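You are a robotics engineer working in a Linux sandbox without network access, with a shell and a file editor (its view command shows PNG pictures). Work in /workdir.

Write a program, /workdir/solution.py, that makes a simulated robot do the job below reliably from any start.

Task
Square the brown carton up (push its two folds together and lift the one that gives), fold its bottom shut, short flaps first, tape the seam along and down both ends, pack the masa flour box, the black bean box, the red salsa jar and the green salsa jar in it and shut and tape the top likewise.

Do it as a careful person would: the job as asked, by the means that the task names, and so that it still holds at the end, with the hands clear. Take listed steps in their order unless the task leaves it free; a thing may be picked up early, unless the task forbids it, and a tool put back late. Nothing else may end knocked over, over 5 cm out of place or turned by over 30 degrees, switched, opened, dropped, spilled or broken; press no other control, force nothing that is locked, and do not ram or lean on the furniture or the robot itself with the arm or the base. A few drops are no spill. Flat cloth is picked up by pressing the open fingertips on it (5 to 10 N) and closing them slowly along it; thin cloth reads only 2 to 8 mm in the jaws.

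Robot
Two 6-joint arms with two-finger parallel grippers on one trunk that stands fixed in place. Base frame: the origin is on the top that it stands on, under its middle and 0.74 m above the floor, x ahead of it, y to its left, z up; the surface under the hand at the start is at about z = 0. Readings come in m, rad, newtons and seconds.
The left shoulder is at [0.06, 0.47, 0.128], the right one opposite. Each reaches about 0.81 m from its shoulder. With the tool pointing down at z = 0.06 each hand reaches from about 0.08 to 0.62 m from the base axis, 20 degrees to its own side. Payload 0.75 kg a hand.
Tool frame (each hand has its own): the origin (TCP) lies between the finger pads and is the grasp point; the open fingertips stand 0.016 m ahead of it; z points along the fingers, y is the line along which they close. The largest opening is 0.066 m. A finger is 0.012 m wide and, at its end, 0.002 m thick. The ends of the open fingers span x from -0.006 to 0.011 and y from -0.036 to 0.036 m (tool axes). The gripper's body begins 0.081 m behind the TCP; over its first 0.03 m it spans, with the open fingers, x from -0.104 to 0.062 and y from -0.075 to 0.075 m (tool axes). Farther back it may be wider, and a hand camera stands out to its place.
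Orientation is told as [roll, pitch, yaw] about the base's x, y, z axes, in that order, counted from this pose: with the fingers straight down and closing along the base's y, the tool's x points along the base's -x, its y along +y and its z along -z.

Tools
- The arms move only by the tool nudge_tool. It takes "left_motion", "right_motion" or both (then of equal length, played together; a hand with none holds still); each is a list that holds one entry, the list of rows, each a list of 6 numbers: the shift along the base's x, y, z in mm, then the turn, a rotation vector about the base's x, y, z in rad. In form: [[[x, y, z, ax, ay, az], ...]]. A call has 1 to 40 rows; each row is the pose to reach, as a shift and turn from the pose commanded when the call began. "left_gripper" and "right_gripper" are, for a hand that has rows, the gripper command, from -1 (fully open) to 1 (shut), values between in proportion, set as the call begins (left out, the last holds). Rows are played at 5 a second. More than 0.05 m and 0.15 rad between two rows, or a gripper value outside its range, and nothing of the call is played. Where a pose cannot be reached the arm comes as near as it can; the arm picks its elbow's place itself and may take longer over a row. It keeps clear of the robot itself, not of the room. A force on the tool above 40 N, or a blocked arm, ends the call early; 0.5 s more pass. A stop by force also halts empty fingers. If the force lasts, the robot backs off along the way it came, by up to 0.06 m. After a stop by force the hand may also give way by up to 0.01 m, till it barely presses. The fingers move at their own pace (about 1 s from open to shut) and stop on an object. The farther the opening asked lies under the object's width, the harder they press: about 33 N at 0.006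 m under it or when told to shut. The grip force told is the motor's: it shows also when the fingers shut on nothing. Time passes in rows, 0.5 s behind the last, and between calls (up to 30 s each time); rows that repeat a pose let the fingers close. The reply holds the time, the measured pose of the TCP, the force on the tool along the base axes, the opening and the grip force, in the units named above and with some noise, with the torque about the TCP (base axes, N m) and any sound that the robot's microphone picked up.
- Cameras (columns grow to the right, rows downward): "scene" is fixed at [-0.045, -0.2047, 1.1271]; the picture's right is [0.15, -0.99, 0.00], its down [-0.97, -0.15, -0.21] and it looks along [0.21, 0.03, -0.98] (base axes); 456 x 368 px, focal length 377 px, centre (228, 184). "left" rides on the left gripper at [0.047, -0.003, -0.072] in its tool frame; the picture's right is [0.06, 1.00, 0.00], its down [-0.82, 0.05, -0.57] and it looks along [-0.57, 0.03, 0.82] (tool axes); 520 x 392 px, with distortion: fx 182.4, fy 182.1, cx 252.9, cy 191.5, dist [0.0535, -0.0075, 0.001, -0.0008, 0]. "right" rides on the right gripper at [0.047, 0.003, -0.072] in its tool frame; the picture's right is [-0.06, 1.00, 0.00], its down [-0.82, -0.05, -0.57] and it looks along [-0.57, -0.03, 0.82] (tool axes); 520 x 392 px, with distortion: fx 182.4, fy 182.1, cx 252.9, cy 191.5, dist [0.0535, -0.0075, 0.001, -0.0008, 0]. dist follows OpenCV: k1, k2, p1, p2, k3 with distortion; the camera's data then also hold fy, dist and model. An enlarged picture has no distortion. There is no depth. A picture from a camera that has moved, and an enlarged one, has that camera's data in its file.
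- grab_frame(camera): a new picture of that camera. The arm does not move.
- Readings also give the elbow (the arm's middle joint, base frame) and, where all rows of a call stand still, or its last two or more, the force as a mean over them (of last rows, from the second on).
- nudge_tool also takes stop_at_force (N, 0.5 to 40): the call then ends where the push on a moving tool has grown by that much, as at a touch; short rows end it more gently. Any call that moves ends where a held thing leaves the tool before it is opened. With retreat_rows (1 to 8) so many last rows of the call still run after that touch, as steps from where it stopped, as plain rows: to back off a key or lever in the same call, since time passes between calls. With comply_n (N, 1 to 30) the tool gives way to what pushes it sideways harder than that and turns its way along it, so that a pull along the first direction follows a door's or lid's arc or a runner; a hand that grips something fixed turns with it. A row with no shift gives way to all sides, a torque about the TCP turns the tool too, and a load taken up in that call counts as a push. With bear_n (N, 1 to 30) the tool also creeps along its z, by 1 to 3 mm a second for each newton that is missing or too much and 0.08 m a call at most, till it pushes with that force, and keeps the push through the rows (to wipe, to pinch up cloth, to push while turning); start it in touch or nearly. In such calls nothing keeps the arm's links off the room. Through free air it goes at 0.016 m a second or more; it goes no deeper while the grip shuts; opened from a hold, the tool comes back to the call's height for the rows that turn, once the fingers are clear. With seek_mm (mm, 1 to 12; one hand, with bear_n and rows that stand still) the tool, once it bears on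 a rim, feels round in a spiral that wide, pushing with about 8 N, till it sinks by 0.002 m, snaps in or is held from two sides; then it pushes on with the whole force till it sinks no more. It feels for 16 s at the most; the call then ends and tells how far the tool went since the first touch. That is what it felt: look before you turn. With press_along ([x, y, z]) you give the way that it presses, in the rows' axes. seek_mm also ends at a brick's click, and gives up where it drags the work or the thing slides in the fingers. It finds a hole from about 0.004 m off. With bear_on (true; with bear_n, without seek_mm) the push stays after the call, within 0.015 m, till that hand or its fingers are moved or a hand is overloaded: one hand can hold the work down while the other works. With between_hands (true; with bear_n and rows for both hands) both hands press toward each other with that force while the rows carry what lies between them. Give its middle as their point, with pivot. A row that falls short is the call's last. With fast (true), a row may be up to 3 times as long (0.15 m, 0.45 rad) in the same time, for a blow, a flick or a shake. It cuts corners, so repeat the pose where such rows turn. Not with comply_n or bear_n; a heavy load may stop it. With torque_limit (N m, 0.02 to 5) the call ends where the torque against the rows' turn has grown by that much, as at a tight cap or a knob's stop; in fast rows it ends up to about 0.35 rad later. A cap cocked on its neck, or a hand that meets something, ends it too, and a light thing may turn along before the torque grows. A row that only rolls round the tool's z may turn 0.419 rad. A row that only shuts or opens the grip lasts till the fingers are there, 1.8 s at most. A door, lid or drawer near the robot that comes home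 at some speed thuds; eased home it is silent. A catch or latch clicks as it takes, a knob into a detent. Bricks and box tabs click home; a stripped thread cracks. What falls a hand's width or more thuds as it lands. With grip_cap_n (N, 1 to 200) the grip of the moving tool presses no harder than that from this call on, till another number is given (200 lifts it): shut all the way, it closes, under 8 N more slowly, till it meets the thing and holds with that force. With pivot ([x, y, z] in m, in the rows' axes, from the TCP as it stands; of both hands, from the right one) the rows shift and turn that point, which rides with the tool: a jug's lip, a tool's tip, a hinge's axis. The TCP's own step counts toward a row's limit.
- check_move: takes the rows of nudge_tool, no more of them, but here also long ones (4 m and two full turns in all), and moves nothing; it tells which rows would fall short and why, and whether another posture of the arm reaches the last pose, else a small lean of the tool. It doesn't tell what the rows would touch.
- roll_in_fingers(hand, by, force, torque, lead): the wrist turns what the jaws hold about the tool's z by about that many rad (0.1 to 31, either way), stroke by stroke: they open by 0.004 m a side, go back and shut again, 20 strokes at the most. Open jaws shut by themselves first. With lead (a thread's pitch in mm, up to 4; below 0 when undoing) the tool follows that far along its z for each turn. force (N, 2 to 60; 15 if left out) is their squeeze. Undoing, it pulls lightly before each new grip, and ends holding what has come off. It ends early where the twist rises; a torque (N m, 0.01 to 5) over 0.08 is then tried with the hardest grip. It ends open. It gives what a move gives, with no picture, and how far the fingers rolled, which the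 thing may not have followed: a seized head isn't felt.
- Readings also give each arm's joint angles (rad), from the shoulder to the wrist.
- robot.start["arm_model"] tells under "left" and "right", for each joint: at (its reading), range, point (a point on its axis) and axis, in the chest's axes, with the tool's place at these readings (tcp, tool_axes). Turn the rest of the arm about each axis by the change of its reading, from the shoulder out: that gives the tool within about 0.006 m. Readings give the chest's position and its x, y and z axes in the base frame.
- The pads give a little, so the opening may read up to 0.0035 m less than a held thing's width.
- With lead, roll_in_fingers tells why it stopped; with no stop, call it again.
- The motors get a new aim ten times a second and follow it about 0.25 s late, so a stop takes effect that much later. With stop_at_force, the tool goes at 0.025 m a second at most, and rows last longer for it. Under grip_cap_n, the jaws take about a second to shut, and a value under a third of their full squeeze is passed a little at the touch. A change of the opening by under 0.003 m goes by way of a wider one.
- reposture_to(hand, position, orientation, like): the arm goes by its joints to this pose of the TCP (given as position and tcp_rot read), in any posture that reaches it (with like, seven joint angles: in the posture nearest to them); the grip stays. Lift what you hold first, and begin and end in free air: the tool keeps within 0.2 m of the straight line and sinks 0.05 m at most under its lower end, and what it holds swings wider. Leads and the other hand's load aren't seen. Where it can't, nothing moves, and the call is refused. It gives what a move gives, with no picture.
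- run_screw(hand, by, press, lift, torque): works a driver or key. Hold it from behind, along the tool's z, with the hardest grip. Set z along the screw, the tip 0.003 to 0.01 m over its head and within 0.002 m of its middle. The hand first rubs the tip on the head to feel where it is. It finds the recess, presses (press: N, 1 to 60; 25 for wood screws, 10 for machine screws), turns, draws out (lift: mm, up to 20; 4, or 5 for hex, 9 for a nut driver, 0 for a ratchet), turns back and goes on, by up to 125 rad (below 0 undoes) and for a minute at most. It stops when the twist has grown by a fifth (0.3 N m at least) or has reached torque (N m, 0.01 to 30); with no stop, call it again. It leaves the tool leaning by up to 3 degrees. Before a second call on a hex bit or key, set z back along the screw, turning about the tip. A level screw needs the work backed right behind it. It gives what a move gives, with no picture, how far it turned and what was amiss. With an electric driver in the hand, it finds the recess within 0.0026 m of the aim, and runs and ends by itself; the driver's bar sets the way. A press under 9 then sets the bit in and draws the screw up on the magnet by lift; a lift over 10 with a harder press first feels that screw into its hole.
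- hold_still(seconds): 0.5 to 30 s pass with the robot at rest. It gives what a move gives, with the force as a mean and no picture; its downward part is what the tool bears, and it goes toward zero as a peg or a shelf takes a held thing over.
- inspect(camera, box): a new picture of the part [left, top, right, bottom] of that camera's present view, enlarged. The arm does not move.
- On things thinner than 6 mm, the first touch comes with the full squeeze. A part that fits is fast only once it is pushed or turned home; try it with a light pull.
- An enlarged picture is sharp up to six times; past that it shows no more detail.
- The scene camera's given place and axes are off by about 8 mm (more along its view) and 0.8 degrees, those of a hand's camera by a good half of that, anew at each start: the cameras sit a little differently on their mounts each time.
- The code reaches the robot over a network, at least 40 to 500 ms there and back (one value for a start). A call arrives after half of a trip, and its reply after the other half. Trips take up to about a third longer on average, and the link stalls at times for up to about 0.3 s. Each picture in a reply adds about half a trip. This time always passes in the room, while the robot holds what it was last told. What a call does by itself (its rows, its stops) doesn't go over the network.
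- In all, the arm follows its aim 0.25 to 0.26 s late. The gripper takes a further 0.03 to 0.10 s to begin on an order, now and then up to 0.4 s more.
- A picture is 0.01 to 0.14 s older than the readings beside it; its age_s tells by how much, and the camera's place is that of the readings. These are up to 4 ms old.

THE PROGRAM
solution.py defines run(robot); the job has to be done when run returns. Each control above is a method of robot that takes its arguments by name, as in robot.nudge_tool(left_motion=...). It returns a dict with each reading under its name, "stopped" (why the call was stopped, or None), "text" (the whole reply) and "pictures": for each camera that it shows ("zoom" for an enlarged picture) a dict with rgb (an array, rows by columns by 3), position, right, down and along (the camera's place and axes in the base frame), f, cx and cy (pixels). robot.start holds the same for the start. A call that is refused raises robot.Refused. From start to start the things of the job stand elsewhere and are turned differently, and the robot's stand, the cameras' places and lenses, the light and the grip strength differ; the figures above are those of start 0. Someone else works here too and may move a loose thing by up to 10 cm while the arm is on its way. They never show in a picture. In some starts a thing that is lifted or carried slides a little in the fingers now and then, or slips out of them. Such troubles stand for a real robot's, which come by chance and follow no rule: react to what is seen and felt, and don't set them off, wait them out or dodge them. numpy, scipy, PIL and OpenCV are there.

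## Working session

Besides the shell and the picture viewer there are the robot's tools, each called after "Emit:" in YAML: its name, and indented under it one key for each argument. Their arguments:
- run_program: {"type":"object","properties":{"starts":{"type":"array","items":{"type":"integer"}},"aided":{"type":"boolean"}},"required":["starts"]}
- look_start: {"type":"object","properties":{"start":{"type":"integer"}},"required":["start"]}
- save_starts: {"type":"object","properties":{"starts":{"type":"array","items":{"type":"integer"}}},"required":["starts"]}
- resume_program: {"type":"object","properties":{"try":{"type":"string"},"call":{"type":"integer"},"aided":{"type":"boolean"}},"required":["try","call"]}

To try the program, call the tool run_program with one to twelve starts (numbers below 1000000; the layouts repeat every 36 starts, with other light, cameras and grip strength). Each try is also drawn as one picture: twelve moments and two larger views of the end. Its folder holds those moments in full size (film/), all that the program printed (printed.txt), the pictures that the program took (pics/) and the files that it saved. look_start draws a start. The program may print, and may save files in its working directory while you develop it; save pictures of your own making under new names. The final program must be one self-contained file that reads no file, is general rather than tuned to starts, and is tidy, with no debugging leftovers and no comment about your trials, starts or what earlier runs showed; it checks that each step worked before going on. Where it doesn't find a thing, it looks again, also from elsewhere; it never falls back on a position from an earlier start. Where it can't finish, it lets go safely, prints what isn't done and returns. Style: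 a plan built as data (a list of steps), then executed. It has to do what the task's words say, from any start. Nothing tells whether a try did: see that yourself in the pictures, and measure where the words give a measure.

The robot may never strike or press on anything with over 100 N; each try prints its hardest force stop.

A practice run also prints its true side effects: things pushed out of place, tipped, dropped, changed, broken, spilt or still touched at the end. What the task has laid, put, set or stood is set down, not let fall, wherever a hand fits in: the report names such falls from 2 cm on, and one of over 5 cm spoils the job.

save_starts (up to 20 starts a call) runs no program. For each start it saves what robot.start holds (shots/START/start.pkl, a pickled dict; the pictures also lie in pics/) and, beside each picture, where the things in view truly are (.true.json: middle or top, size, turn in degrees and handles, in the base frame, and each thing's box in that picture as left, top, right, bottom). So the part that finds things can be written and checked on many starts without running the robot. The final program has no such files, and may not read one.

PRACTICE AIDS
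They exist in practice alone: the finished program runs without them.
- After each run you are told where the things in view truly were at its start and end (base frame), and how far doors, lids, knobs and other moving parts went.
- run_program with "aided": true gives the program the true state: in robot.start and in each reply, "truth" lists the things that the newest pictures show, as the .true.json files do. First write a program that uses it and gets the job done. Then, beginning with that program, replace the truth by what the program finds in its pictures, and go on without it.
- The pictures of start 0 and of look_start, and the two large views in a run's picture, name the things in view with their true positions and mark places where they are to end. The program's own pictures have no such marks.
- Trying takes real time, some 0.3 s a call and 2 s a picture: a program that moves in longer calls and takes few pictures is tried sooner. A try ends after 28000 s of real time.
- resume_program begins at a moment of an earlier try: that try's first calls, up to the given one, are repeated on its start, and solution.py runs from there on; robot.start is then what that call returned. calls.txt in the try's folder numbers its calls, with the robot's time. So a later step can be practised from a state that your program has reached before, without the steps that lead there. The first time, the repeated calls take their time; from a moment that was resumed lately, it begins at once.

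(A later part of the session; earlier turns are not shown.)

```bash
cd /workdir && cat dev/steps.py
```

```text
# ---- Hand poses at the work ----

def slant(d, dip):
    """Tool axes with the fingers along the level direction d, dipped by some degrees, and closing level."""
    c, s = np.cos(rad(dip)), np.sin(rad(dip))
    return aim(c * d - s * Z, -s * d - c * Z)


def tips(p, R):
    """The tool pose that has p midway between the fingertips."""
    return pose(p - R @ vec(0.0035, 0, 0.017), R)


def finger(p, R, d, gap=OPEN):
    """The tool pose that has the tip of the finger on the side of d at p."""
    return tips(p - R[:, 1] * np.sign(R[:, 1] @ d) * (gap / 2 + 0.001), R)


def on_wall(p, R, d):
    """The tool pose whose fingertips touch a wall at p with their leading corners, coming along d."""
    return tips(p - d * 0.005 * abs(R[:, 0] @ d), R)


def clamp(job, middle, axis, half, turns, force=0.0):
    """Poses of both hands that hold the carton between them along an axis that points to the left."""
    pair = []
    for arm, d, R in zip((job.left, job.right), (-axis, axis), turns):
        pair.append(arm.pressing(on_wall(middle - d * half, R, d), force * d))
    return pair


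# ---- Clearing the table and packing ----

PARKS = [SHOULDER['left'] * (1, 1, 0) + 0.38 * heading(a) for a in (0.46, 0.2, -0.06, -0.32)]
# Where each of the goods goes in the carton, and the side that the hand camera is on then.
SEATS = {MASA: (-0.05, -0.021, -X), BEANS: (0.052, -0.019, -X), RED_JAR: (-0.044, 0.039, Y), GREEN_JAR: (0.044, 0.039, Y)}


def best_grip(job, arm, name, depths, tilts):
    """The grip on one of the goods, as a tool pose in its frame, that leaves the most room; and that room."""
    space, place, options = job.space(arm, (name, 'table')), job.places[name], [(-1, None)]
    for turn in np.arange(0, 2 * np.pi, np.pi / 12 if name in JARS else np.pi):
        for depth in depths:
            for tilt in tilts:
                grip = pose((0, 0, GOODS[name][1][2] - depth), rz(turn) @ DOWN @ ry(-tilt))
                joints = [ik(arm.side, shift(place @ grip, up * Z)) for up in (0, 0.075)]
                if min(margin(q) for q in joints) > 0.12 and min(q[2] for q in joints) > 0.4:
                    room = min(0.008, *(space.gaps(q).min() for q in joints))
                    options.append((room - 0.012 * tilt - 0.2 * (depths[0] - depth) - 0.001 * abs(joints[0][5]), grip))
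    return max(options, key=lambda option: option[0])


def pick(job, arm, name, depths, tilts):
    """Looks at one of the goods from above and grips it; returns the grip."""
    size = GOODS[name][1]
    for _ in range(4):
        before, grip = job.places[name], best_grip(job, arm, name, depths, tilts)[1]
        if grip is None:
            raise Trouble('the %s is out of reach' % name)
        job.travel(arm, shift(before @ grip, 0.075 * Z), before @ grip, gap=OPEN)
        if not job.see_good(arm, name):
            job.survey_goods(before[:3, 3])
        elif apart(job.places[name], before)[0] < 0.012:
            break
    else:
        raise Trouble('the %s is not where it was' % name)
    if name in JARS:
        job.places[name][:3, :3] = before[:3, :3]
    hold = arm.took = job.places[name] @ grip
    job.move(arm, shift(hold, 0.045 * Z))
    job.settle(arm)
    job.move(arm, hold, speed=0.08)
    if arm.T[2, 3] - hold[2, 3] > 0.008:
        raise Trouble('the fingers came down on something by the %s' % name)
    job.grip(arm, 0)
    check_held(arm, name)
    job.forget(name)
    hull = [(x * (size[0] / 2 - 0.024), 0, z, 0.03) for x in (-1, 1) for z in (0.026, size[2] - 0.022)]
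    arm.load = np.array([(*at(inv(grip), ball[:3]), ball[3]) for ball in hull])
    arm.holds, arm.burden = name, vec(0, 0, 0.03, 0.2)
    return grip


def check_held(arm, name):
    if abs(arm.gap + 0.002 - GOODS[name][1][1]) > 0.007:
        raise Trouble('the %s is not between the fingers' % name)


def release(job, arm, gap):
    arm.holds, arm.load, arm.burden = None, None, np.zeros(4)
    job.grip(arm, gap)


def carry(job, arm, name, to):
    """Sets one of the goods down elsewhere, carrying it low."""
    grip = pick(job, arm, name, (0.02, 0.004), (0, 0.25, 0.5))
    place = pose(to, rz(bearing(to - SHOULDER[arm.side]) - bearing(-grip[:3, 0])))
    job.move(arm, shift(arm.aimed, 0.02 * Z), speed=0.08)
    job.travel(arm, shift(place @ grip, 0.02 * Z), place @ grip)
    check_held(arm, name)
    job.move(arm, place @ grip, speed=0.05)
    release(job, arm, OPEN)
    job.note_good(name, ground(place))
    job.move(arm, shift(place @ grip, 0.075 * Z))
    if not job.see_good(arm, name):
        raise Trouble('the %s does not stand where it was put' % name)


def survey(job):
    """Finds the goods, the tape gun and the flat carton."""
    job.search('one of the things', vec(0.27, -0.1, 0), lambda views: len(views) > 2 and
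               job.find_goods(views) and job.find_gun(views) and job.find_blank(views))
    job.gun_home = job.places['gun']
    job.forget('unseen things')


def clear_table(job):
    """Parks the goods at the left; the right hand first passes over what the left one cannot reach."""
    def room(p, but=None):
        return min(np.linalg.norm(job.places[name][:3, 3] - p) for name in GOODS if name != but)

    def rating(arm, name):
        return best_grip(job, arm, name, (0.02, 0.004), (0, 0.25, 0.5))[0]

    job.recount_goods()
    for _ in range(2 * len(GOODS)):
        waiting = [name for name in GOODS if job.places[name][0, 3] < 0.3 or job.places[name][1, 3] < 0.31]
        if not waiting:
            return
        job.travel(job.right, REST['right'])
        name = max(waiting, key=lambda name: rating(job.left, name) + 0.03 * job.places[name][1, 3])
        if rating(job.left, name) < -0.02:
            name = max(waiting, key=lambda name: rating(job.right, name))
            job.travel(job.left, REST['left'])
            between = [vec(x, y, 0) for x in (0.22, 0.17, 0.27) for y in (0.02, 0.06, -0.02)]
            carry(job, job.right, name, max(between, key=lambda p: min(room(p, name), 0.13)))
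            job.travel(job.right, REST['right'])
        carry(job, job.left, name, max(PARKS, key=lambda p: min(room(p, name), 0.085)))
    raise Trouble('the table could not be cleared')


def pack(job, name):
    """Lowers one of the goods into its seat in the carton, and looks that it stands there."""
    arm, (x, y, side), (colour, size) = job.left, SEATS[name], GOODS[name]
    job.recount_goods()
    job.watch(job.right, job.carton[:3, 3])
    grip = pick(job, arm, name, (0.002,), (0,))
    C = job.carton
    seat = pose(at(C, (x, y, size[2] - 0.047)), C[:3, :3] @ aim(-Z, side))
    way = [pose(at(C, (0.6 * x, 0.1, 0.195)), rot(C[:3, 0], rad(-15)) @ seat[:3, :3]),
           shift(seat, 0.105 * Z + 0.02 * C[:3, 1]), shift(seat, 0.08 * Z)]
    job.move(arm, shift(arm.aimed, 0.1 * Z), speed=0.1)
    job.travel(arm, *way, seat)
    job.move(arm, *way[1:], speed=0.1)
    job.settle(arm)
    check_held(arm, name)
    job.move(arm, seat, speed=0.06)
    if arm.T[2, 3] - seat[2, 3] > 0.025:
        job.move(arm, *way[::-1], speed=0.1)
        raise Trouble('the %s does not go down into the carton' % name)
    release(job, arm, size[1] + 0.005)
    job.move(arm, *way[::-1])
    job.watch(arm, C[:3, 3])
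    if not job.see_packed(name, at(C, (x, y, -0.045))):
        raise Trouble('the %s does not stand in the carton' % name)


# ---- Making up the carton ----

BLANK_SPOT = vec(0.215, 0.06, 0)


def slide_path(job, start, goal):
    """Places (x, y, turn) through which the flat carton can slide without meeting anything."""
    posts = [(0, 0, 0.058)] + [(*at(job.places['gun'], ball[:3])[:2], ball[3] + 0.004) for ball in GUN_BALLS]
    sheet = job.boxes['leaflet'][0]
    posts += [(*at(sheet, (x, 0.133 / -sheet[2, 1], -0.03))[:2], 0.02) for x in np.linspace(-0.21, 0.21, 8)]
    posts, weights = np.array(posts), np.r_[30, [8] * len(GUN_BALLS), [30] * 8]
    n = int(np.linalg.norm((goal - start) * (1, 1, 0.25)) / 0.025) + 2

    def misfit(x):
        way = np.vstack([start, x.reshape(-1, 3), goal])
        out = [np.diff(way, axis=0) * (1, 1, 0.25), np.diff(way, 2, axis=0) * (1, 1, 0.25)]
        for place in way[1:-1]:
            d = abs(at(inv(flat(place)), posts * (1, 1, 0)))[:, :2] - (0.126, 0.181)
            out.append((np.linalg.norm(d.clip(0), axis=1) + d.max(1).clip(None, 0) - posts[:, 2]).clip(None, 0) * weights)
        return np.concatenate([part.ravel() for part in out])

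    t = np.linspace(0, 1, n + 1)[1:-1, None]
    first = start + (goal - start) * t ** (0.4, 1.3, 1)
    return np.vstack([start, least_squares(misfit, first.ravel(), max_nfev=40).x.reshape(-1, 3), goal])


def slide_to_middle(job):
    """Presses the right fingertips on the flat carton and draws it in front of the robot, looking after each stretch."""
    arm = job.right
    for _ in range(9):
        if not job.find_blank(job.carton_views(job.pieces['carton'], [] if job.blank[1] < -0.1 else job.arms.values())):
            job.search('the flat carton', job.places['carton'][:3, 3], job.find_blank)
        there = (abs(job.blank - BLANK_SPOT)[:2] < (0.018, 0.03)).all()
        if there and -0.35 < job.blank[2] < 0.18:
            return
        # The carton turns only while it slides, so one that lies askew is first drawn back.
        goal = BLANK_SPOT - (0, 0.1 * there, 0)
        touch = tips(vec(0, np.interp(job.blank[1], (-0.3, 0), (0.09, -0.05)), 0.0105), aim(-Z, -Y))
        way = [x for x in slide_path(job, job.blank, goal)[:10] if (flat(x) @ touch)[1, 3] < 0.04]
        poses = [flat(x) @ touch for x in way]
        job.travel(job.left, REST['left'])
        job.travel(arm, shift(poses[0], 0.06 * Z), *poses, gap=OPEN)
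        if not job.still_there(arm, 'carton'):
            job.rest()
            continue
        job.move(arm, shift(poses[0], 0.01 * Z), arm.pressing(poses[0], -8 * Z), speed=0.06)
        job.move(arm, *[arm.pressing(T, -8 * Z + 3 * unit(T[:3, 3] - S[:3, 3])) for S, T in zip(poses, poses[1:])], speed=0.07)
        job.move(arm, shift(arm.T, 0.05 * Z), speed=0.08)
        job.blank = way[-1]
        job.note('carton', flat(way[-1]), blank_shape(way[-1]), flat(way[-1]), (0.126, 0.181, 0.011, 0))
        job.travel(arm, REST['right'])
    raise Trouble('the flat carton did not slide into place')


def square_up(job):
    """Pushes the two folds together with a fingertip each, lifts the right one, and bends the creases past square."""
    left, right = job.left, job.right
    for low_left, low_right in ((0.003, 0.009), (0.002, 0.0075), (0.004, 0.0105), (0.003, 0.009)):
        B = flat(job.blank)
        f, s = B[:3, 0], B[:3, 1]
        turns = [aim(d * np.cos(rad(dip)) - Z * np.sin(rad(dip)), -f) for d, dip in ((-s, 45), (s, 60))]
        errors = np.zeros(2)

        def at_left(y, z):
            return finger(at(B, (0, y, z + errors[0])), turns[0], s, 0.012)

        def at_right(y, z):
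            return finger(at(B, (0, y, z + errors[1])), turns[1], -s)

        def on_arc(angle, radius):
            return at_right(-0.03 - radius * np.cos(rad(angle)), 0.0037 + radius * np.sin(rad(angle)))

        def outside(z):
            return at_left(0.195, z), at_right(-0.195, z)

        job.travel_both([outside(0.04), outside(0)], (0.012, OPEN))
        job.move_both(outside(0.008), speed=0.08)
        job.settle(left, right)
        job.move_both([arm.pressing(T, -7 * Z) for arm, T in zip((left, right), outside(-0.002))], speed=0.03)
        errors += [arm.T[2, 3] - T[2, 3] for arm, T in zip((left, right), outside(0.0007))]
        job.move_both(outside(0.008), (at_left(0.19, low_left), at_right(-0.19, low_right)), speed=0.03)
        job.settle(left, right, within=0.0007, tries=3)
        job.move_both((at_left(0.176, low_left), at_right(-0.175, low_right)), speed=0.03)
        arc = [on_arc(*a) for a in ((8, 0.145), (14, 0.145), (20, 0.145), (26, 0.145), (35, 0.145), (45, 0.145), (60, 0.143),
                                    (70, 0.14), (80, 0.134), (88, 0.12), (93, 0.113))]
        job.move(right, *arc, speed=0.05)
        guess = vec(*at(B, 0.075 * Y)[:2], job.blank[2], np.pi / 2)
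        if job.find_tube(job.carton_views(tube_shape(guess), []) + [job.look(side, tube_shape(guess)) for side in SIDES], guess):
            break
        job.move(right, *arc[::-1], at_right(-0.18, 0.009), speed=0.06)
        job.move_both(outside(0.012), outside(0.06), speed=0.06)
        slide_to_middle(job)
    else:
        raise Trouble('the fold does not give')
    job.move(left, shift(left.aimed, 0.12 * s + 0.015 * Z))
    beyond = [shift(on_arc(a, 0.15 - 0.036 / np.sin(rad(a))), -0.003 * s) for a in (105, 115, 125)]
    job.move(right, *beyond, speed=0.05)
    job.move(right, *beyond[1::-1], on_arc(90, 0.14), on_arc(70, 0.17), on_arc(50, 0.19), speed=0.08)
    job.note_tube(guess - (0, 0.03, 0, 0.12))


def stand_up(job):
    """Holds the tube by its short walls and stands it on its top flaps."""
    if not job.find_tube(job.carton_views(job.pieces['carton'], job.arms.values()), job.tube):
        raise Trouble('the carton is not open')
    T, angle = flat(job.tube), job.tube[3]
    middle, yaw = at(T, CARD * Z + 0.075 * vec(0, -np.cos(angle), np.sin(angle))), job.tube[2] + np.pi / 2
    spot, across = vec(*SPOT[:2], ON_FLAPS), rad(80)

    def held(p, yaw, roll, half=0.106, force=6):
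        u = heading(yaw)
        Q = rot(u, rad(roll))
        return clamp(job, p + 0.035 * Q[:, 2], u, half, [Q @ aim(d, -Z) for d in (-u, u)], force)

    way = [held(middle + 0.02 * Z, yaw, 0, 0.145, 0), held(middle, yaw, 0, 0.13, 0), held(middle, yaw, 0),
           held(middle + 0.07 * Z, yaw, 0), *[held(spot + 0.045 * Z, across, roll) for roll in (30, 60, 90)],
           held(spot, across, 90), held(spot, across, 90, 0.145, 0)]
    job.travel_both(way)
    job.move_both(way[1])
    job.settle(job.left, job.right)
    job.move_both(way[2], speed=0.04)
    job.move_both(*way[3:-2], speed=0.1)
    job.move_both(*way[-2:], speed=0.05)
    job.note_carton(pose(spot, rz(across)), (0, 0, 0, 0))


def crease_short_flaps(job):
    """Folds the short flaps right in once, from both sides, so that they stay half shut."""
    C = job.carton

    def pushed(angle, dip):
        return [C @ tips(on_flap(name, angle, 0.05, 0.005), slant(FLAPS[name][0], dip)) for name in ('far', 'near')]

    way = [pushed(-40, 25)] + [pushed(angle, 35 + 0.2 * angle) for angle in np.linspace(-10, 105, 9)]
    job.travel_both([[shift(T, -0.02 * T[:3, 2]) for T in way[0]]] + way)
    job.move_both(*way, speed=0.08)
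    job.move_both(*way[::-1])
    job.note_carton(C, (50, 50, 0, 0))


def turn_by_walls(job, to_go):
    """Holds the standing carton by two walls and takes it to its spot, turning it by up to about a quarter of the way round."""
    start, level = vec(*job.carton[:2, 3], SPOT[2] + to_go), job.carton[2, 3]
    quarters = max(0, np.ceil((to_go - rad(100)) / rad(90)))
    start[2] -= quarters * rad(90)
    half = 0.076 if quarters % 2 else 0.106
    dip, gap, height, lift, force = (0, OPEN, 0.005, 0.012, 6) if level == ON_FLAPS else (rad(30), 0, 0.03, 0.004, 9)

    def held(t, up=0.0, wide=0.0):
        x = start + (SPOT - start) * t * (1, 1, 1.045)
        way = heading(np.interp(x[2], rad((23, 80, 113)), rad((58, 80, 95))))
        turns = [aim(d * np.cos(dip) - Z * np.sin(dip), np.cross(Z, way)) for d in (-way, way)]
        return clamp(job, vec(x[0], x[1], level + height + up), heading(x[2]), half + wide, turns, 0 if wide else force)

    way = [held(0, 0, 0.03), held(0), *[held(t, lift) for t in np.linspace(0, 1, 9)], held(1), held(1, 0, 0.024)]
    job.travel_both(way, (gap, gap))
    job.move_both(way[1], speed=0.04)
    job.move_both(*way[2:-2], speed=0.06, spin=0.25)
    job.move_both(*way[-2:], speed=0.05)
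    job.note_carton(flat(SPOT + (0, 0, quarters * rad(90)), level), job.flaps.values())


def bring_to_spot(job):
    """Looks at the standing carton, and turns and shifts it until it stands on its spot."""
    for i in range(5):
        job.see_carton()
        off = ground(job.carton) - SPOT
        off[2] = (off[2] + rad(30)) % (2 * np.pi) - rad(30)
        if (abs(off) < vec(0.01, 0.012, rad(4)) * (1 + 0.3 * i)).all():
            return
        turn_by_walls(job, off[2])
    raise Trouble('the carton does not stay on its spot')
```

```bash
cd /workdir && cat dev/steps2.py
```

```text
def turn_over(job):
    """Holds the carton by its long walls and turns it onto its taped bottom."""
    C = job.carton
    s = C[:3, 1]

    def held(level, roll, dip, half=0.076, force=8):
        turns = [rot(s, rad(roll + lead)) @ aim(d, Z) @ ry(rad(-dip)) for d, lead in ((-s, 25), (s, 0))]
        return clamp(job, vec(*C[:2, 3], level) - 0.012 * rot(s, rad(roll))[:, 2], s, half, turns, force)

    way = [held(ON_FLAPS, 0, 15, 0.11, 0), held(ON_FLAPS, 0, 15), *[held(0.185, roll, 0) for roll in range(0, 181, 30)],
           held(0.085, 180, -15), held(ON_BOTTOM - 0.003, 180, -15), held(ON_BOTTOM, 180, -15, 0.1, 0)]
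    job.travel_both(way)
    job.settle(job.left, job.right)
    job.move_both(way[1], speed=0.04)
    job.move_both(*way[2:-2], speed=0.1)
    job.move_both(*way[-2:], speed=0.05)
    job.note_carton(flat(ground(C), ON_BOTTOM), (0, 0, 0, 0))
    job.stuck, job.far_end_tried = set(), False


def spread(job, names):
    """Bends two facing flaps outward, so that they leave room for the hand."""
    C = job.carton
    back, tilts, end = (Y, (15, 22), -90) if 'left' in names else (-X, (0, 15), -52)

    def pushed(angle, up=0.0):
        return [C @ tips(on_flap(name, angle, 0.058, -0.006) + up * Z, aim(rot(np.cross(FLAPS[name][0], Z), rad(tilt)) @ -Z, back))
                for name, tilt in zip(names, tilts)]

    way = [pushed(20, 0.04)] + [pushed(angle) for angle in np.linspace(20, end, 8)]
    job.travel_both(way)
    job.settle(job.left, job.right)
    job.move_both(*way[1:], speed=0.06)
    job.move_both(*way[-2:2:-1], way[0])
    job.note_carton(C, [0.4 * end if name in names else angle for name, angle in job.flaps.items()])


def open_wide(job):
    """Bends all four top flaps outward."""
    for names, least in ((('left', 'right'), -25), (('far', 'near'), -6)):
        if max(job.flaps[name] for name in names) > least:
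            job.rest()
            spread(job, names)
    job.see_carton()
    if max(job.flaps['left'], job.flaps['right']) > -25:
        raise Trouble('the long flaps do not stay open')


# ---- Shutting ----

def fold_short_flaps(job):
    """Folds a short flap in with a finger of each hand; the left hand then holds both down."""
    left, right, C = job.left, job.right, job.carton

    def far(angle, up=0.0):
        radius, y = np.interp(angle, (15, 55), (0.06, 0.069)), np.interp(angle, (15, 42), (0.01, 0.027))
        return C @ finger(on_flap('far', angle, radius, 0.001) + (0, y, up - 0.001), slant(-Y, np.interp(angle, (15, 70), (76, 90))), X)

    def near(angle, up=0.0):
        radius, spin = np.interp(angle, (-10, 40), (0.058, 0.035)), np.interp(angle, (-40, 10), (-22, 0))
        return C @ finger(on_flap('near', angle, radius, 0.001) + (0, -0.038, up - 0.001), slant(heading(rad(90 + spin)), 90), X)

    if min(job.flaps['far'], job.flaps['near']) < 70:
        angles = [(-42, -45), (-25, -27), (-10, -10), (15, 10), (42, 35)]
        angles = [a for a in angles if a[0] > min(job.flaps['far'], job.flaps['near']) - 36] or angles[-1:]
        way = [(far(angles[0][0], 0.04), near(angles[0][1] - 5, 0.05))] + [(far(a), near(b)) for a, b in angles]
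        # The first stroke breaks the creases; in the second, easier one the fingers slide to their places.
        way += [(far(55), near(55)), (far(70), near(75, -0.002)), (far(82), near(96, -0.006)), (far(90, -0.014), near(96, -0.008))] * 2
        job.travel_both(way)
        job.settle(left, right)
        job.move_both(way[1], speed=0.05)
        if max(arm.T[2, 3] - T[2, 3] for arm, T in zip((left, right), way[1])) > 0.008:
            raise Trouble('a finger came down on a short flap')
        job.move_both(*way[2:], speed=0.05)
        job.move(right, near(55), shift(near(35, 0.045), -0.012 * C[:3, 0]))
    elif job.flaps['left'] < 12:
        job.travel(left, far(90, 0.1), far(90), gap=OPEN)
        job.settle(left)
    else:
        return
    job.move(left, far(90, -0.03), speed=0.05)
    if left.T[2, 3] > far(90, 0.005)[2, 3]:
        raise Trouble('the short flaps are not shut')
    job.note_carton(C, (90, 90, job.flaps['right'], job.flaps['left']))
    job.pressed = True


def fold_long_flaps(job):
    """Folds the right flap over the short ones; the right hand then straddles that edge while the left flap is folded."""
    left, right, C = job.left, job.right, job.carton
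    if min(job.flaps['right'], job.flaps['left']) > 35:
        return

    def pushed(name, angle, radius, dip, x):
        return C @ tips(on_flap(name, angle, radius, 0.004) + (x, 0, -0.001), slant(FLAPS[name][0], dip))

    def sweep(name):
        return np.linspace(max(job.flaps[name] - 28, -72), 100, 14)

    def astride(spin, tilt, up=0.0):
        d = rz(rad(-spin)) @ -X
        R = rot(np.cross(d, Z), rad(tilt)) @ rz(rad(-spin)) @ slant(Y, 90)
        return C @ finger(vec(-0.024, -0.024, TOP + up), R, d)

    def held_down(poses, force):
        return [right.pressing(T, -force * Z) for T in poses]

    way = [pushed('right', angle, np.interp(angle, (45, 90), (0.062, 0.051)), 18, 0.01) for angle in sweep('right')]
    upright = [pushed('right', 90, 0.051, dip, 0.01) for dip in (18, 42, 66, 90)]
    upright += [astride(spin, tilt) for spin, tilt in ((10, -4), (40, -4), (75, -4), (90, 5), (90, 36))]
    job.travel(right, shift(way[0], -0.02 * C[:3, 1]), *way, *upright, gap=OPEN)
    job.move(right, *way, *held_down(upright[:1], 10), speed=0.06)
    if right.T[2, 3] - upright[0][2, 3] > 0.015:
        raise Trouble('the right flap is not shut')
    job.note_carton(C, (90, 90, 90, job.flaps['left']))
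    if job.pressed:
        job.move(left, shift(left.aimed, 0.06 * Z), shift(left.aimed, 0.125 * Z + 0.03 * C[:3, 1]))
        job.pressed = False
    way = [pushed('left', angle, 0.062, 61, -0.02) for angle in sweep('left')]
    beside = shift(way[0], 0.02 * C[:3, 1])
    job.travel(left, shift(beside, 0.06 * Z + 0.05 * C[:3, 1]), beside, *way, gap=OPEN)
    job.move(right, *held_down(upright, 8), *held_down(upright[-1:], 13), speed=0.08, spin=0.5)
    job.move(left, shift(beside, 0.05 * Z), beside, speed=0.1)
    job.move(left, *way, speed=0.06)
    job.move(left, *way[:-8:-2], shift(way[-7], 0.04 * Z + 0.04 * C[:3, 1]))
    job.move(right, *[shift(astride(90, 36, up), -out * C[:3, 1]) for up, out in ((0.015, 0.003), (0.045, 0.02), (0.075, 0.06))], speed=0.08)
    job.note_carton(C, (87, 87, 48, 48))


def hold_seam(job):
    """Presses the long flaps shut with the left hand, and looks that they are."""
    if job.pressed:
        return
    job.see_carton()
    if min(job.flaps['near'], job.flaps['far']) < 65 or min(job.flaps.values()) < 25:
        raise Trouble('a flap stands open')
    press_seam(job, -0.055)
    job.see_carton([job.right])
    if min(job.flaps.values()) < 70 or abs(at(inv(job.carton), job.left.T[:3, 3])[1]) > 0.018:
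        raise Trouble('the long flaps are not shut')


def press_seam(job, x):
    """Presses the two left fingertips on the long flaps, one on each side of the seam."""
    arm, C = job.left, job.carton
    R = aim(rot(Y, rad(-7)) @ -Z, X) if x < 0 else aim(-Z, -X)
    aside = FLAP / 2 * (np.sin(rad(job.flaps['right'])) - np.sin(rad(job.flaps['left'])))
    way = [C @ tips(vec(x, y, TOP + up), rot(X, rad(-tilt)) @ R) for y, up, tilt in ((aside, 0.07, 16), (aside, 0.045, 9), (0, -0.001, 0))]
    job.travel(arm, *way, gap=OPEN)
    job.settle(arm)
    job.move(arm, way[1], arm.pressing(way[2], -16 * Z), speed=0.06)
    if abs(arm.T[2, 3] - way[2][2, 3]) > 0.01:
        raise Trouble('the long flaps are not shut')
    job.note_carton(C, (90, 90, 90, 90))
    job.pressed = True


def leave_seam(job):
    arm, start = job.left, job.left.T
    job.move(arm, shift(start, 0.01 * Z), speed=0.05)
    job.move(arm, *[shift(start, job.carton[:3, :3] @ by) for by in ((0, 0.01, 0.04), (0.018, 0.07, 0.055), (0.03, 0.18, 0.08))])
    job.pressed = False


# ---- Taping ----

# Where the roller lands, in the carton's frame; the way that the card faces there; how the handle leans.
LANDINGS = ([(vec(0.12, 0, z), X, -5) for z in (0.005, 0.023, 0.04)]
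            + [(vec(x, 0, 0.066), Z, np.interp(x, (-0.1, 0.02, 0.1), (30, -5, 5))) for x in 0.09625 - 0.0175 * np.arange(12)]
            + [(vec(-0.12, 0, z), -X, lean) for z, lean in ((0.04, 95), (0.023, 93), (0.005, 90))])
FAR_END, FAR_HALF, NEAR_HALF, NEAR_END = range(3), range(3, 8), range(8, 15), range(15, 18)


def gun_at(job, p, lean):
    """The tool pose that has the roller at p, and the handle leaning toward the near end by some degrees."""
    # At the far wall the arm is near its full stretch when the carton stands high, and near the leaflet when it stands low.
    roll = np.interp(p[0], (0.102, 0.114), (0, rad(10 if job.carton[2, 3] == ON_FLAPS else -8)))
    # At the near wall the wrist is near the end of its travel, the more so when the gun has swung between the fingers.
    yaw = np.interp(lean, (35, 60), (0, np.clip(job.gun_grip[0, 2] + 0.09, 0, 0.26)))
    R = rz(yaw) @ rot(X, roll) @ ry(rad(-lean)) @ np.column_stack([-Z, X, -Y])
    return job.carton @ pose(p + (-0.02 * yaw, 0.005, 0), R) @ job.gun_grip


def gun_way(job, G):
    """Tool poses that tip the lying gun up over its roller's edge and bring it, hanging, beside the carton."""
    edge = pose(at(G, (0.012, 0, -0.029)))
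    way = [shift(edge, up * Z) @ pose(0, rot(G[:3, 1], rad(angle))) @ inv(edge) @ G @ job.gun_grip
           for angle, up in ((0, 0), (15, 0.002), (30, 0.002), (45, 0.003), (60, 0.01))]
    beside = gun_at(job, vec(0.02, -0.15, 0.15 - job.carton[2, 3]), 0)
    return way + [shift(blend(way[-1], beside, 0.25), 0.015 * Z), beside]


def locate_gun(job):
    """Looks at the lying gun from above its handle."""
    arm = job.right
    job.gun_grip = GUN_GRIP
    for _ in range(4):
        G = job.places['gun']
        job.travel(arm, shift(G @ GUN_GRIP, 0.08 * Z), *gun_way(job, G), gap=0.05)
        if not job.see_gun():
            job.search('the tape gun', G[:3, 3], job.find_gun, [arm])
        elif apart(job.places['gun'] @ GUN_GRIP, G @ GUN_GRIP)[0] < 0.012:
            break
    else:
        raise Trouble('the tape gun is not where it was')
    if gun_is_out(job) and not job.gun_dropped:
        job.gun_home = job.places['gun']


def gun_is_out(job):
    distance, angle = apart(job.places['gun'] @ pose(GUN_MIDDLE), job.gun_home @ pose(GUN_MIDDLE))
    return job.right.holds == 'gun' or distance > 0.03 or angle > rad(22)


def raise_gun(job):
    """Grips the gun's handle and raises it."""
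    arm, G = job.right, job.places['gun']
    way = gun_way(job, G)
    job.move(arm, shift(way[0], 0.04 * Z))
    job.settle(arm)
    job.move(arm, way[0], speed=0.08)
    job.grip(arm, 0)
    check_gun(job)
    job.see_gun_grip(vec(*(at(inv(G), arm.T[:3, 3]) - GUN_GRIP[:3, 3])[::2], 0, 0))
    job.forget('gun', 'handle')
    arm.holds, arm.burden = 'gun', vec(-0.06, 0, 0, 0.3)
    job.move(arm, *way[1:5], speed=0.1)
    arm.burden = vec(-0.06, 0, 0, 0.45)
    job.move(arm, *way[5:])


def check_gun(job):
    if not 0.017 < job.right.gap < 0.03:
        raise Trouble('the tape gun is not between the fingers')


def dab(job, p, normal, lean):
    """Presses the roller down on one place until tape is heard to come off the roll; False if it never is."""
    arm, along = job.right, np.cross(normal, Y)
    for force, aside, ahead in ((5, 0, 0), (7, 0, 0.004), (7, -0.007, -0.004), (7, 0.007, 0)):
        force += 2 * normal[2]
        spot, roller = p + aside * Y + ahead * along, inv(job.gun_grip)[:3, 3]
        off = gun_at(job, spot + 0.007 * normal, lean)
        on = arm.pressing(gun_at(job, spot - 0.001 * force * normal[0] * X, lean), -force * job.carton[:3, :3] @ normal, roller)
        job.move(arm, off, on, on, off, speed=0.06, spin=0.4)
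        check_gun(job)
        if 'rip' in job.heard:
            return True
        job.see_gun_grip()
    return False


def lay(job, landings, may_miss):
    """Sticks the tape down on a row of places."""
    for i in landings:
        p, normal, lean = LANDINGS[i]
        if i in job.stuck:
            job.move(job.right, gun_at(job, p + 0.009 * normal, lean), speed=0.06, spin=0.4)
        elif dab(job, p, normal, lean):
            job.stuck.add(i)
    if len(set(landings) - job.stuck) > may_miss:
        raise Trouble('the tape does not stick')


def guide(job, *stops, speed=0.06):
    """Takes the roller through places (x, z, lean) over the seam, or (x, z, lean, y) beside it."""
    job.see_gun_grip()
    job.move(job.right, *[gun_at(job, vec(x, sum(y), z), lean) for x, z, lean, *y in stops], speed=speed, spin=0.5)


def tape_far_end(job):
    """Starts the strip at the foot of the far wall, if the grip is firm enough to press there."""
    guide(job, (0.06, 0.08, 0, -0.13), (0.11, 0.08, 6, -0.05), speed=0.1)
    if job.right.squeeze > 27 and not job.far_end_tried:
        job.far_end_tried = True
        guide(job, (0.125, 0.08, 8, -0.04), (0.135, 0.06, 3), (0.132, 0.005, -5), speed=0.1)
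        job.settle(job.right, within=0.003, tries=1)
        for i in FAR_END:
            if not dab(job, *LANDINGS[i]):
                break
            job.stuck.add(i)
        guide(job, (0.127, 0.058, 0), (0.12, 0.077, 5))


def tape_seam(job):
    """Lays the strip along the seam; the left hand makes way and then holds the carton behind the gun."""
    guide(job, (0.098, 0.076, 5))
    lay(job, FAR_HALF, 1)
    leave_seam(job)
    job.see_gun_grip()
    lay(job, NEAR_HALF, 1)
    press_seam(job, 0.06)


def overlap(job):
    """Starts a second strip on the end of the first."""
    guide(job, (-0.08, 0.08, 25, -0.13), (-0.08, 0.076, 25), speed=0.1)
    for i in NEAR_HALF[-2:]:
        dab(job, *LANDINGS[i])


def tape_near_end(job):
    """Takes the strip down the near wall, tears it off, and looks that it holds."""
    guide(job, (-0.1, 0.075, 35), (-0.127, 0.073, 60), (-0.128, 0.045, 95))
    lay(job, NEAR_END, 1)
    guide(job, (-0.135, 0.005, 75), (-0.145, 0.003, 30), (-0.16, 0.003, 15), (-0.16, 0.05, 15, -0.12))
    if 'snap' not in job.heard:
        raise Trouble('the tape was not heard to part')
    guide(job, (-0.1, 0.06, 10, -0.15), speed=0.1)
    leave_seam(job)
    job.see_carton([job.left])
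    if min(job.flaps.values()) < 70:
        job.stuck = set()
        raise Trouble('the tape does not hold the flaps')


def swap_ends(job):
    """If the far end lacks tape, counts it as the near one, so that the carton has half a turn to go to its spot."""
    if not set(FAR_END[1:]) <= job.stuck and len(set(NEAR_END) & job.stuck) > 1:
        job.stuck = {len(LANDINGS) - 1 - i for i in job.stuck} | set(FAR_END)
        job.note_carton(job.carton @ pose(0, rz(np.pi)), job.flaps.values())


def near_end_is_bare(job):
    return not set(NEAR_END[:2]) <= job.stuck


def put_gun_back(job):
    """Lays the gun down where it belongs."""
    arm = job.right
    if not arm.holds:
        locate_gun(job)
        if not gun_is_out(job):
            return
        raise_gun(job)
    job.travel(arm, *gun_way(job, job.gun_home)[:3:-1])
    job.see_gun_grip()
    way = gun_way(job, shift(job.gun_home, 0.001 * Z))
    job.move(arm, *way[:3:-1])
    arm.burden = vec(-0.06, 0, 0, 0.3)
    job.move(arm, *way[3::-1], speed=0.08)
    release(job, arm, 0.05)
    job.note_gun(job.gun_home)
    job.move(arm, shift(way[0], 0.08 * Z))
    job.gun_dropped = not job.see_gun() or gun_is_out(job)
    if job.gun_dropped:
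        raise Trouble('the tape gun does not lie in its place')
```

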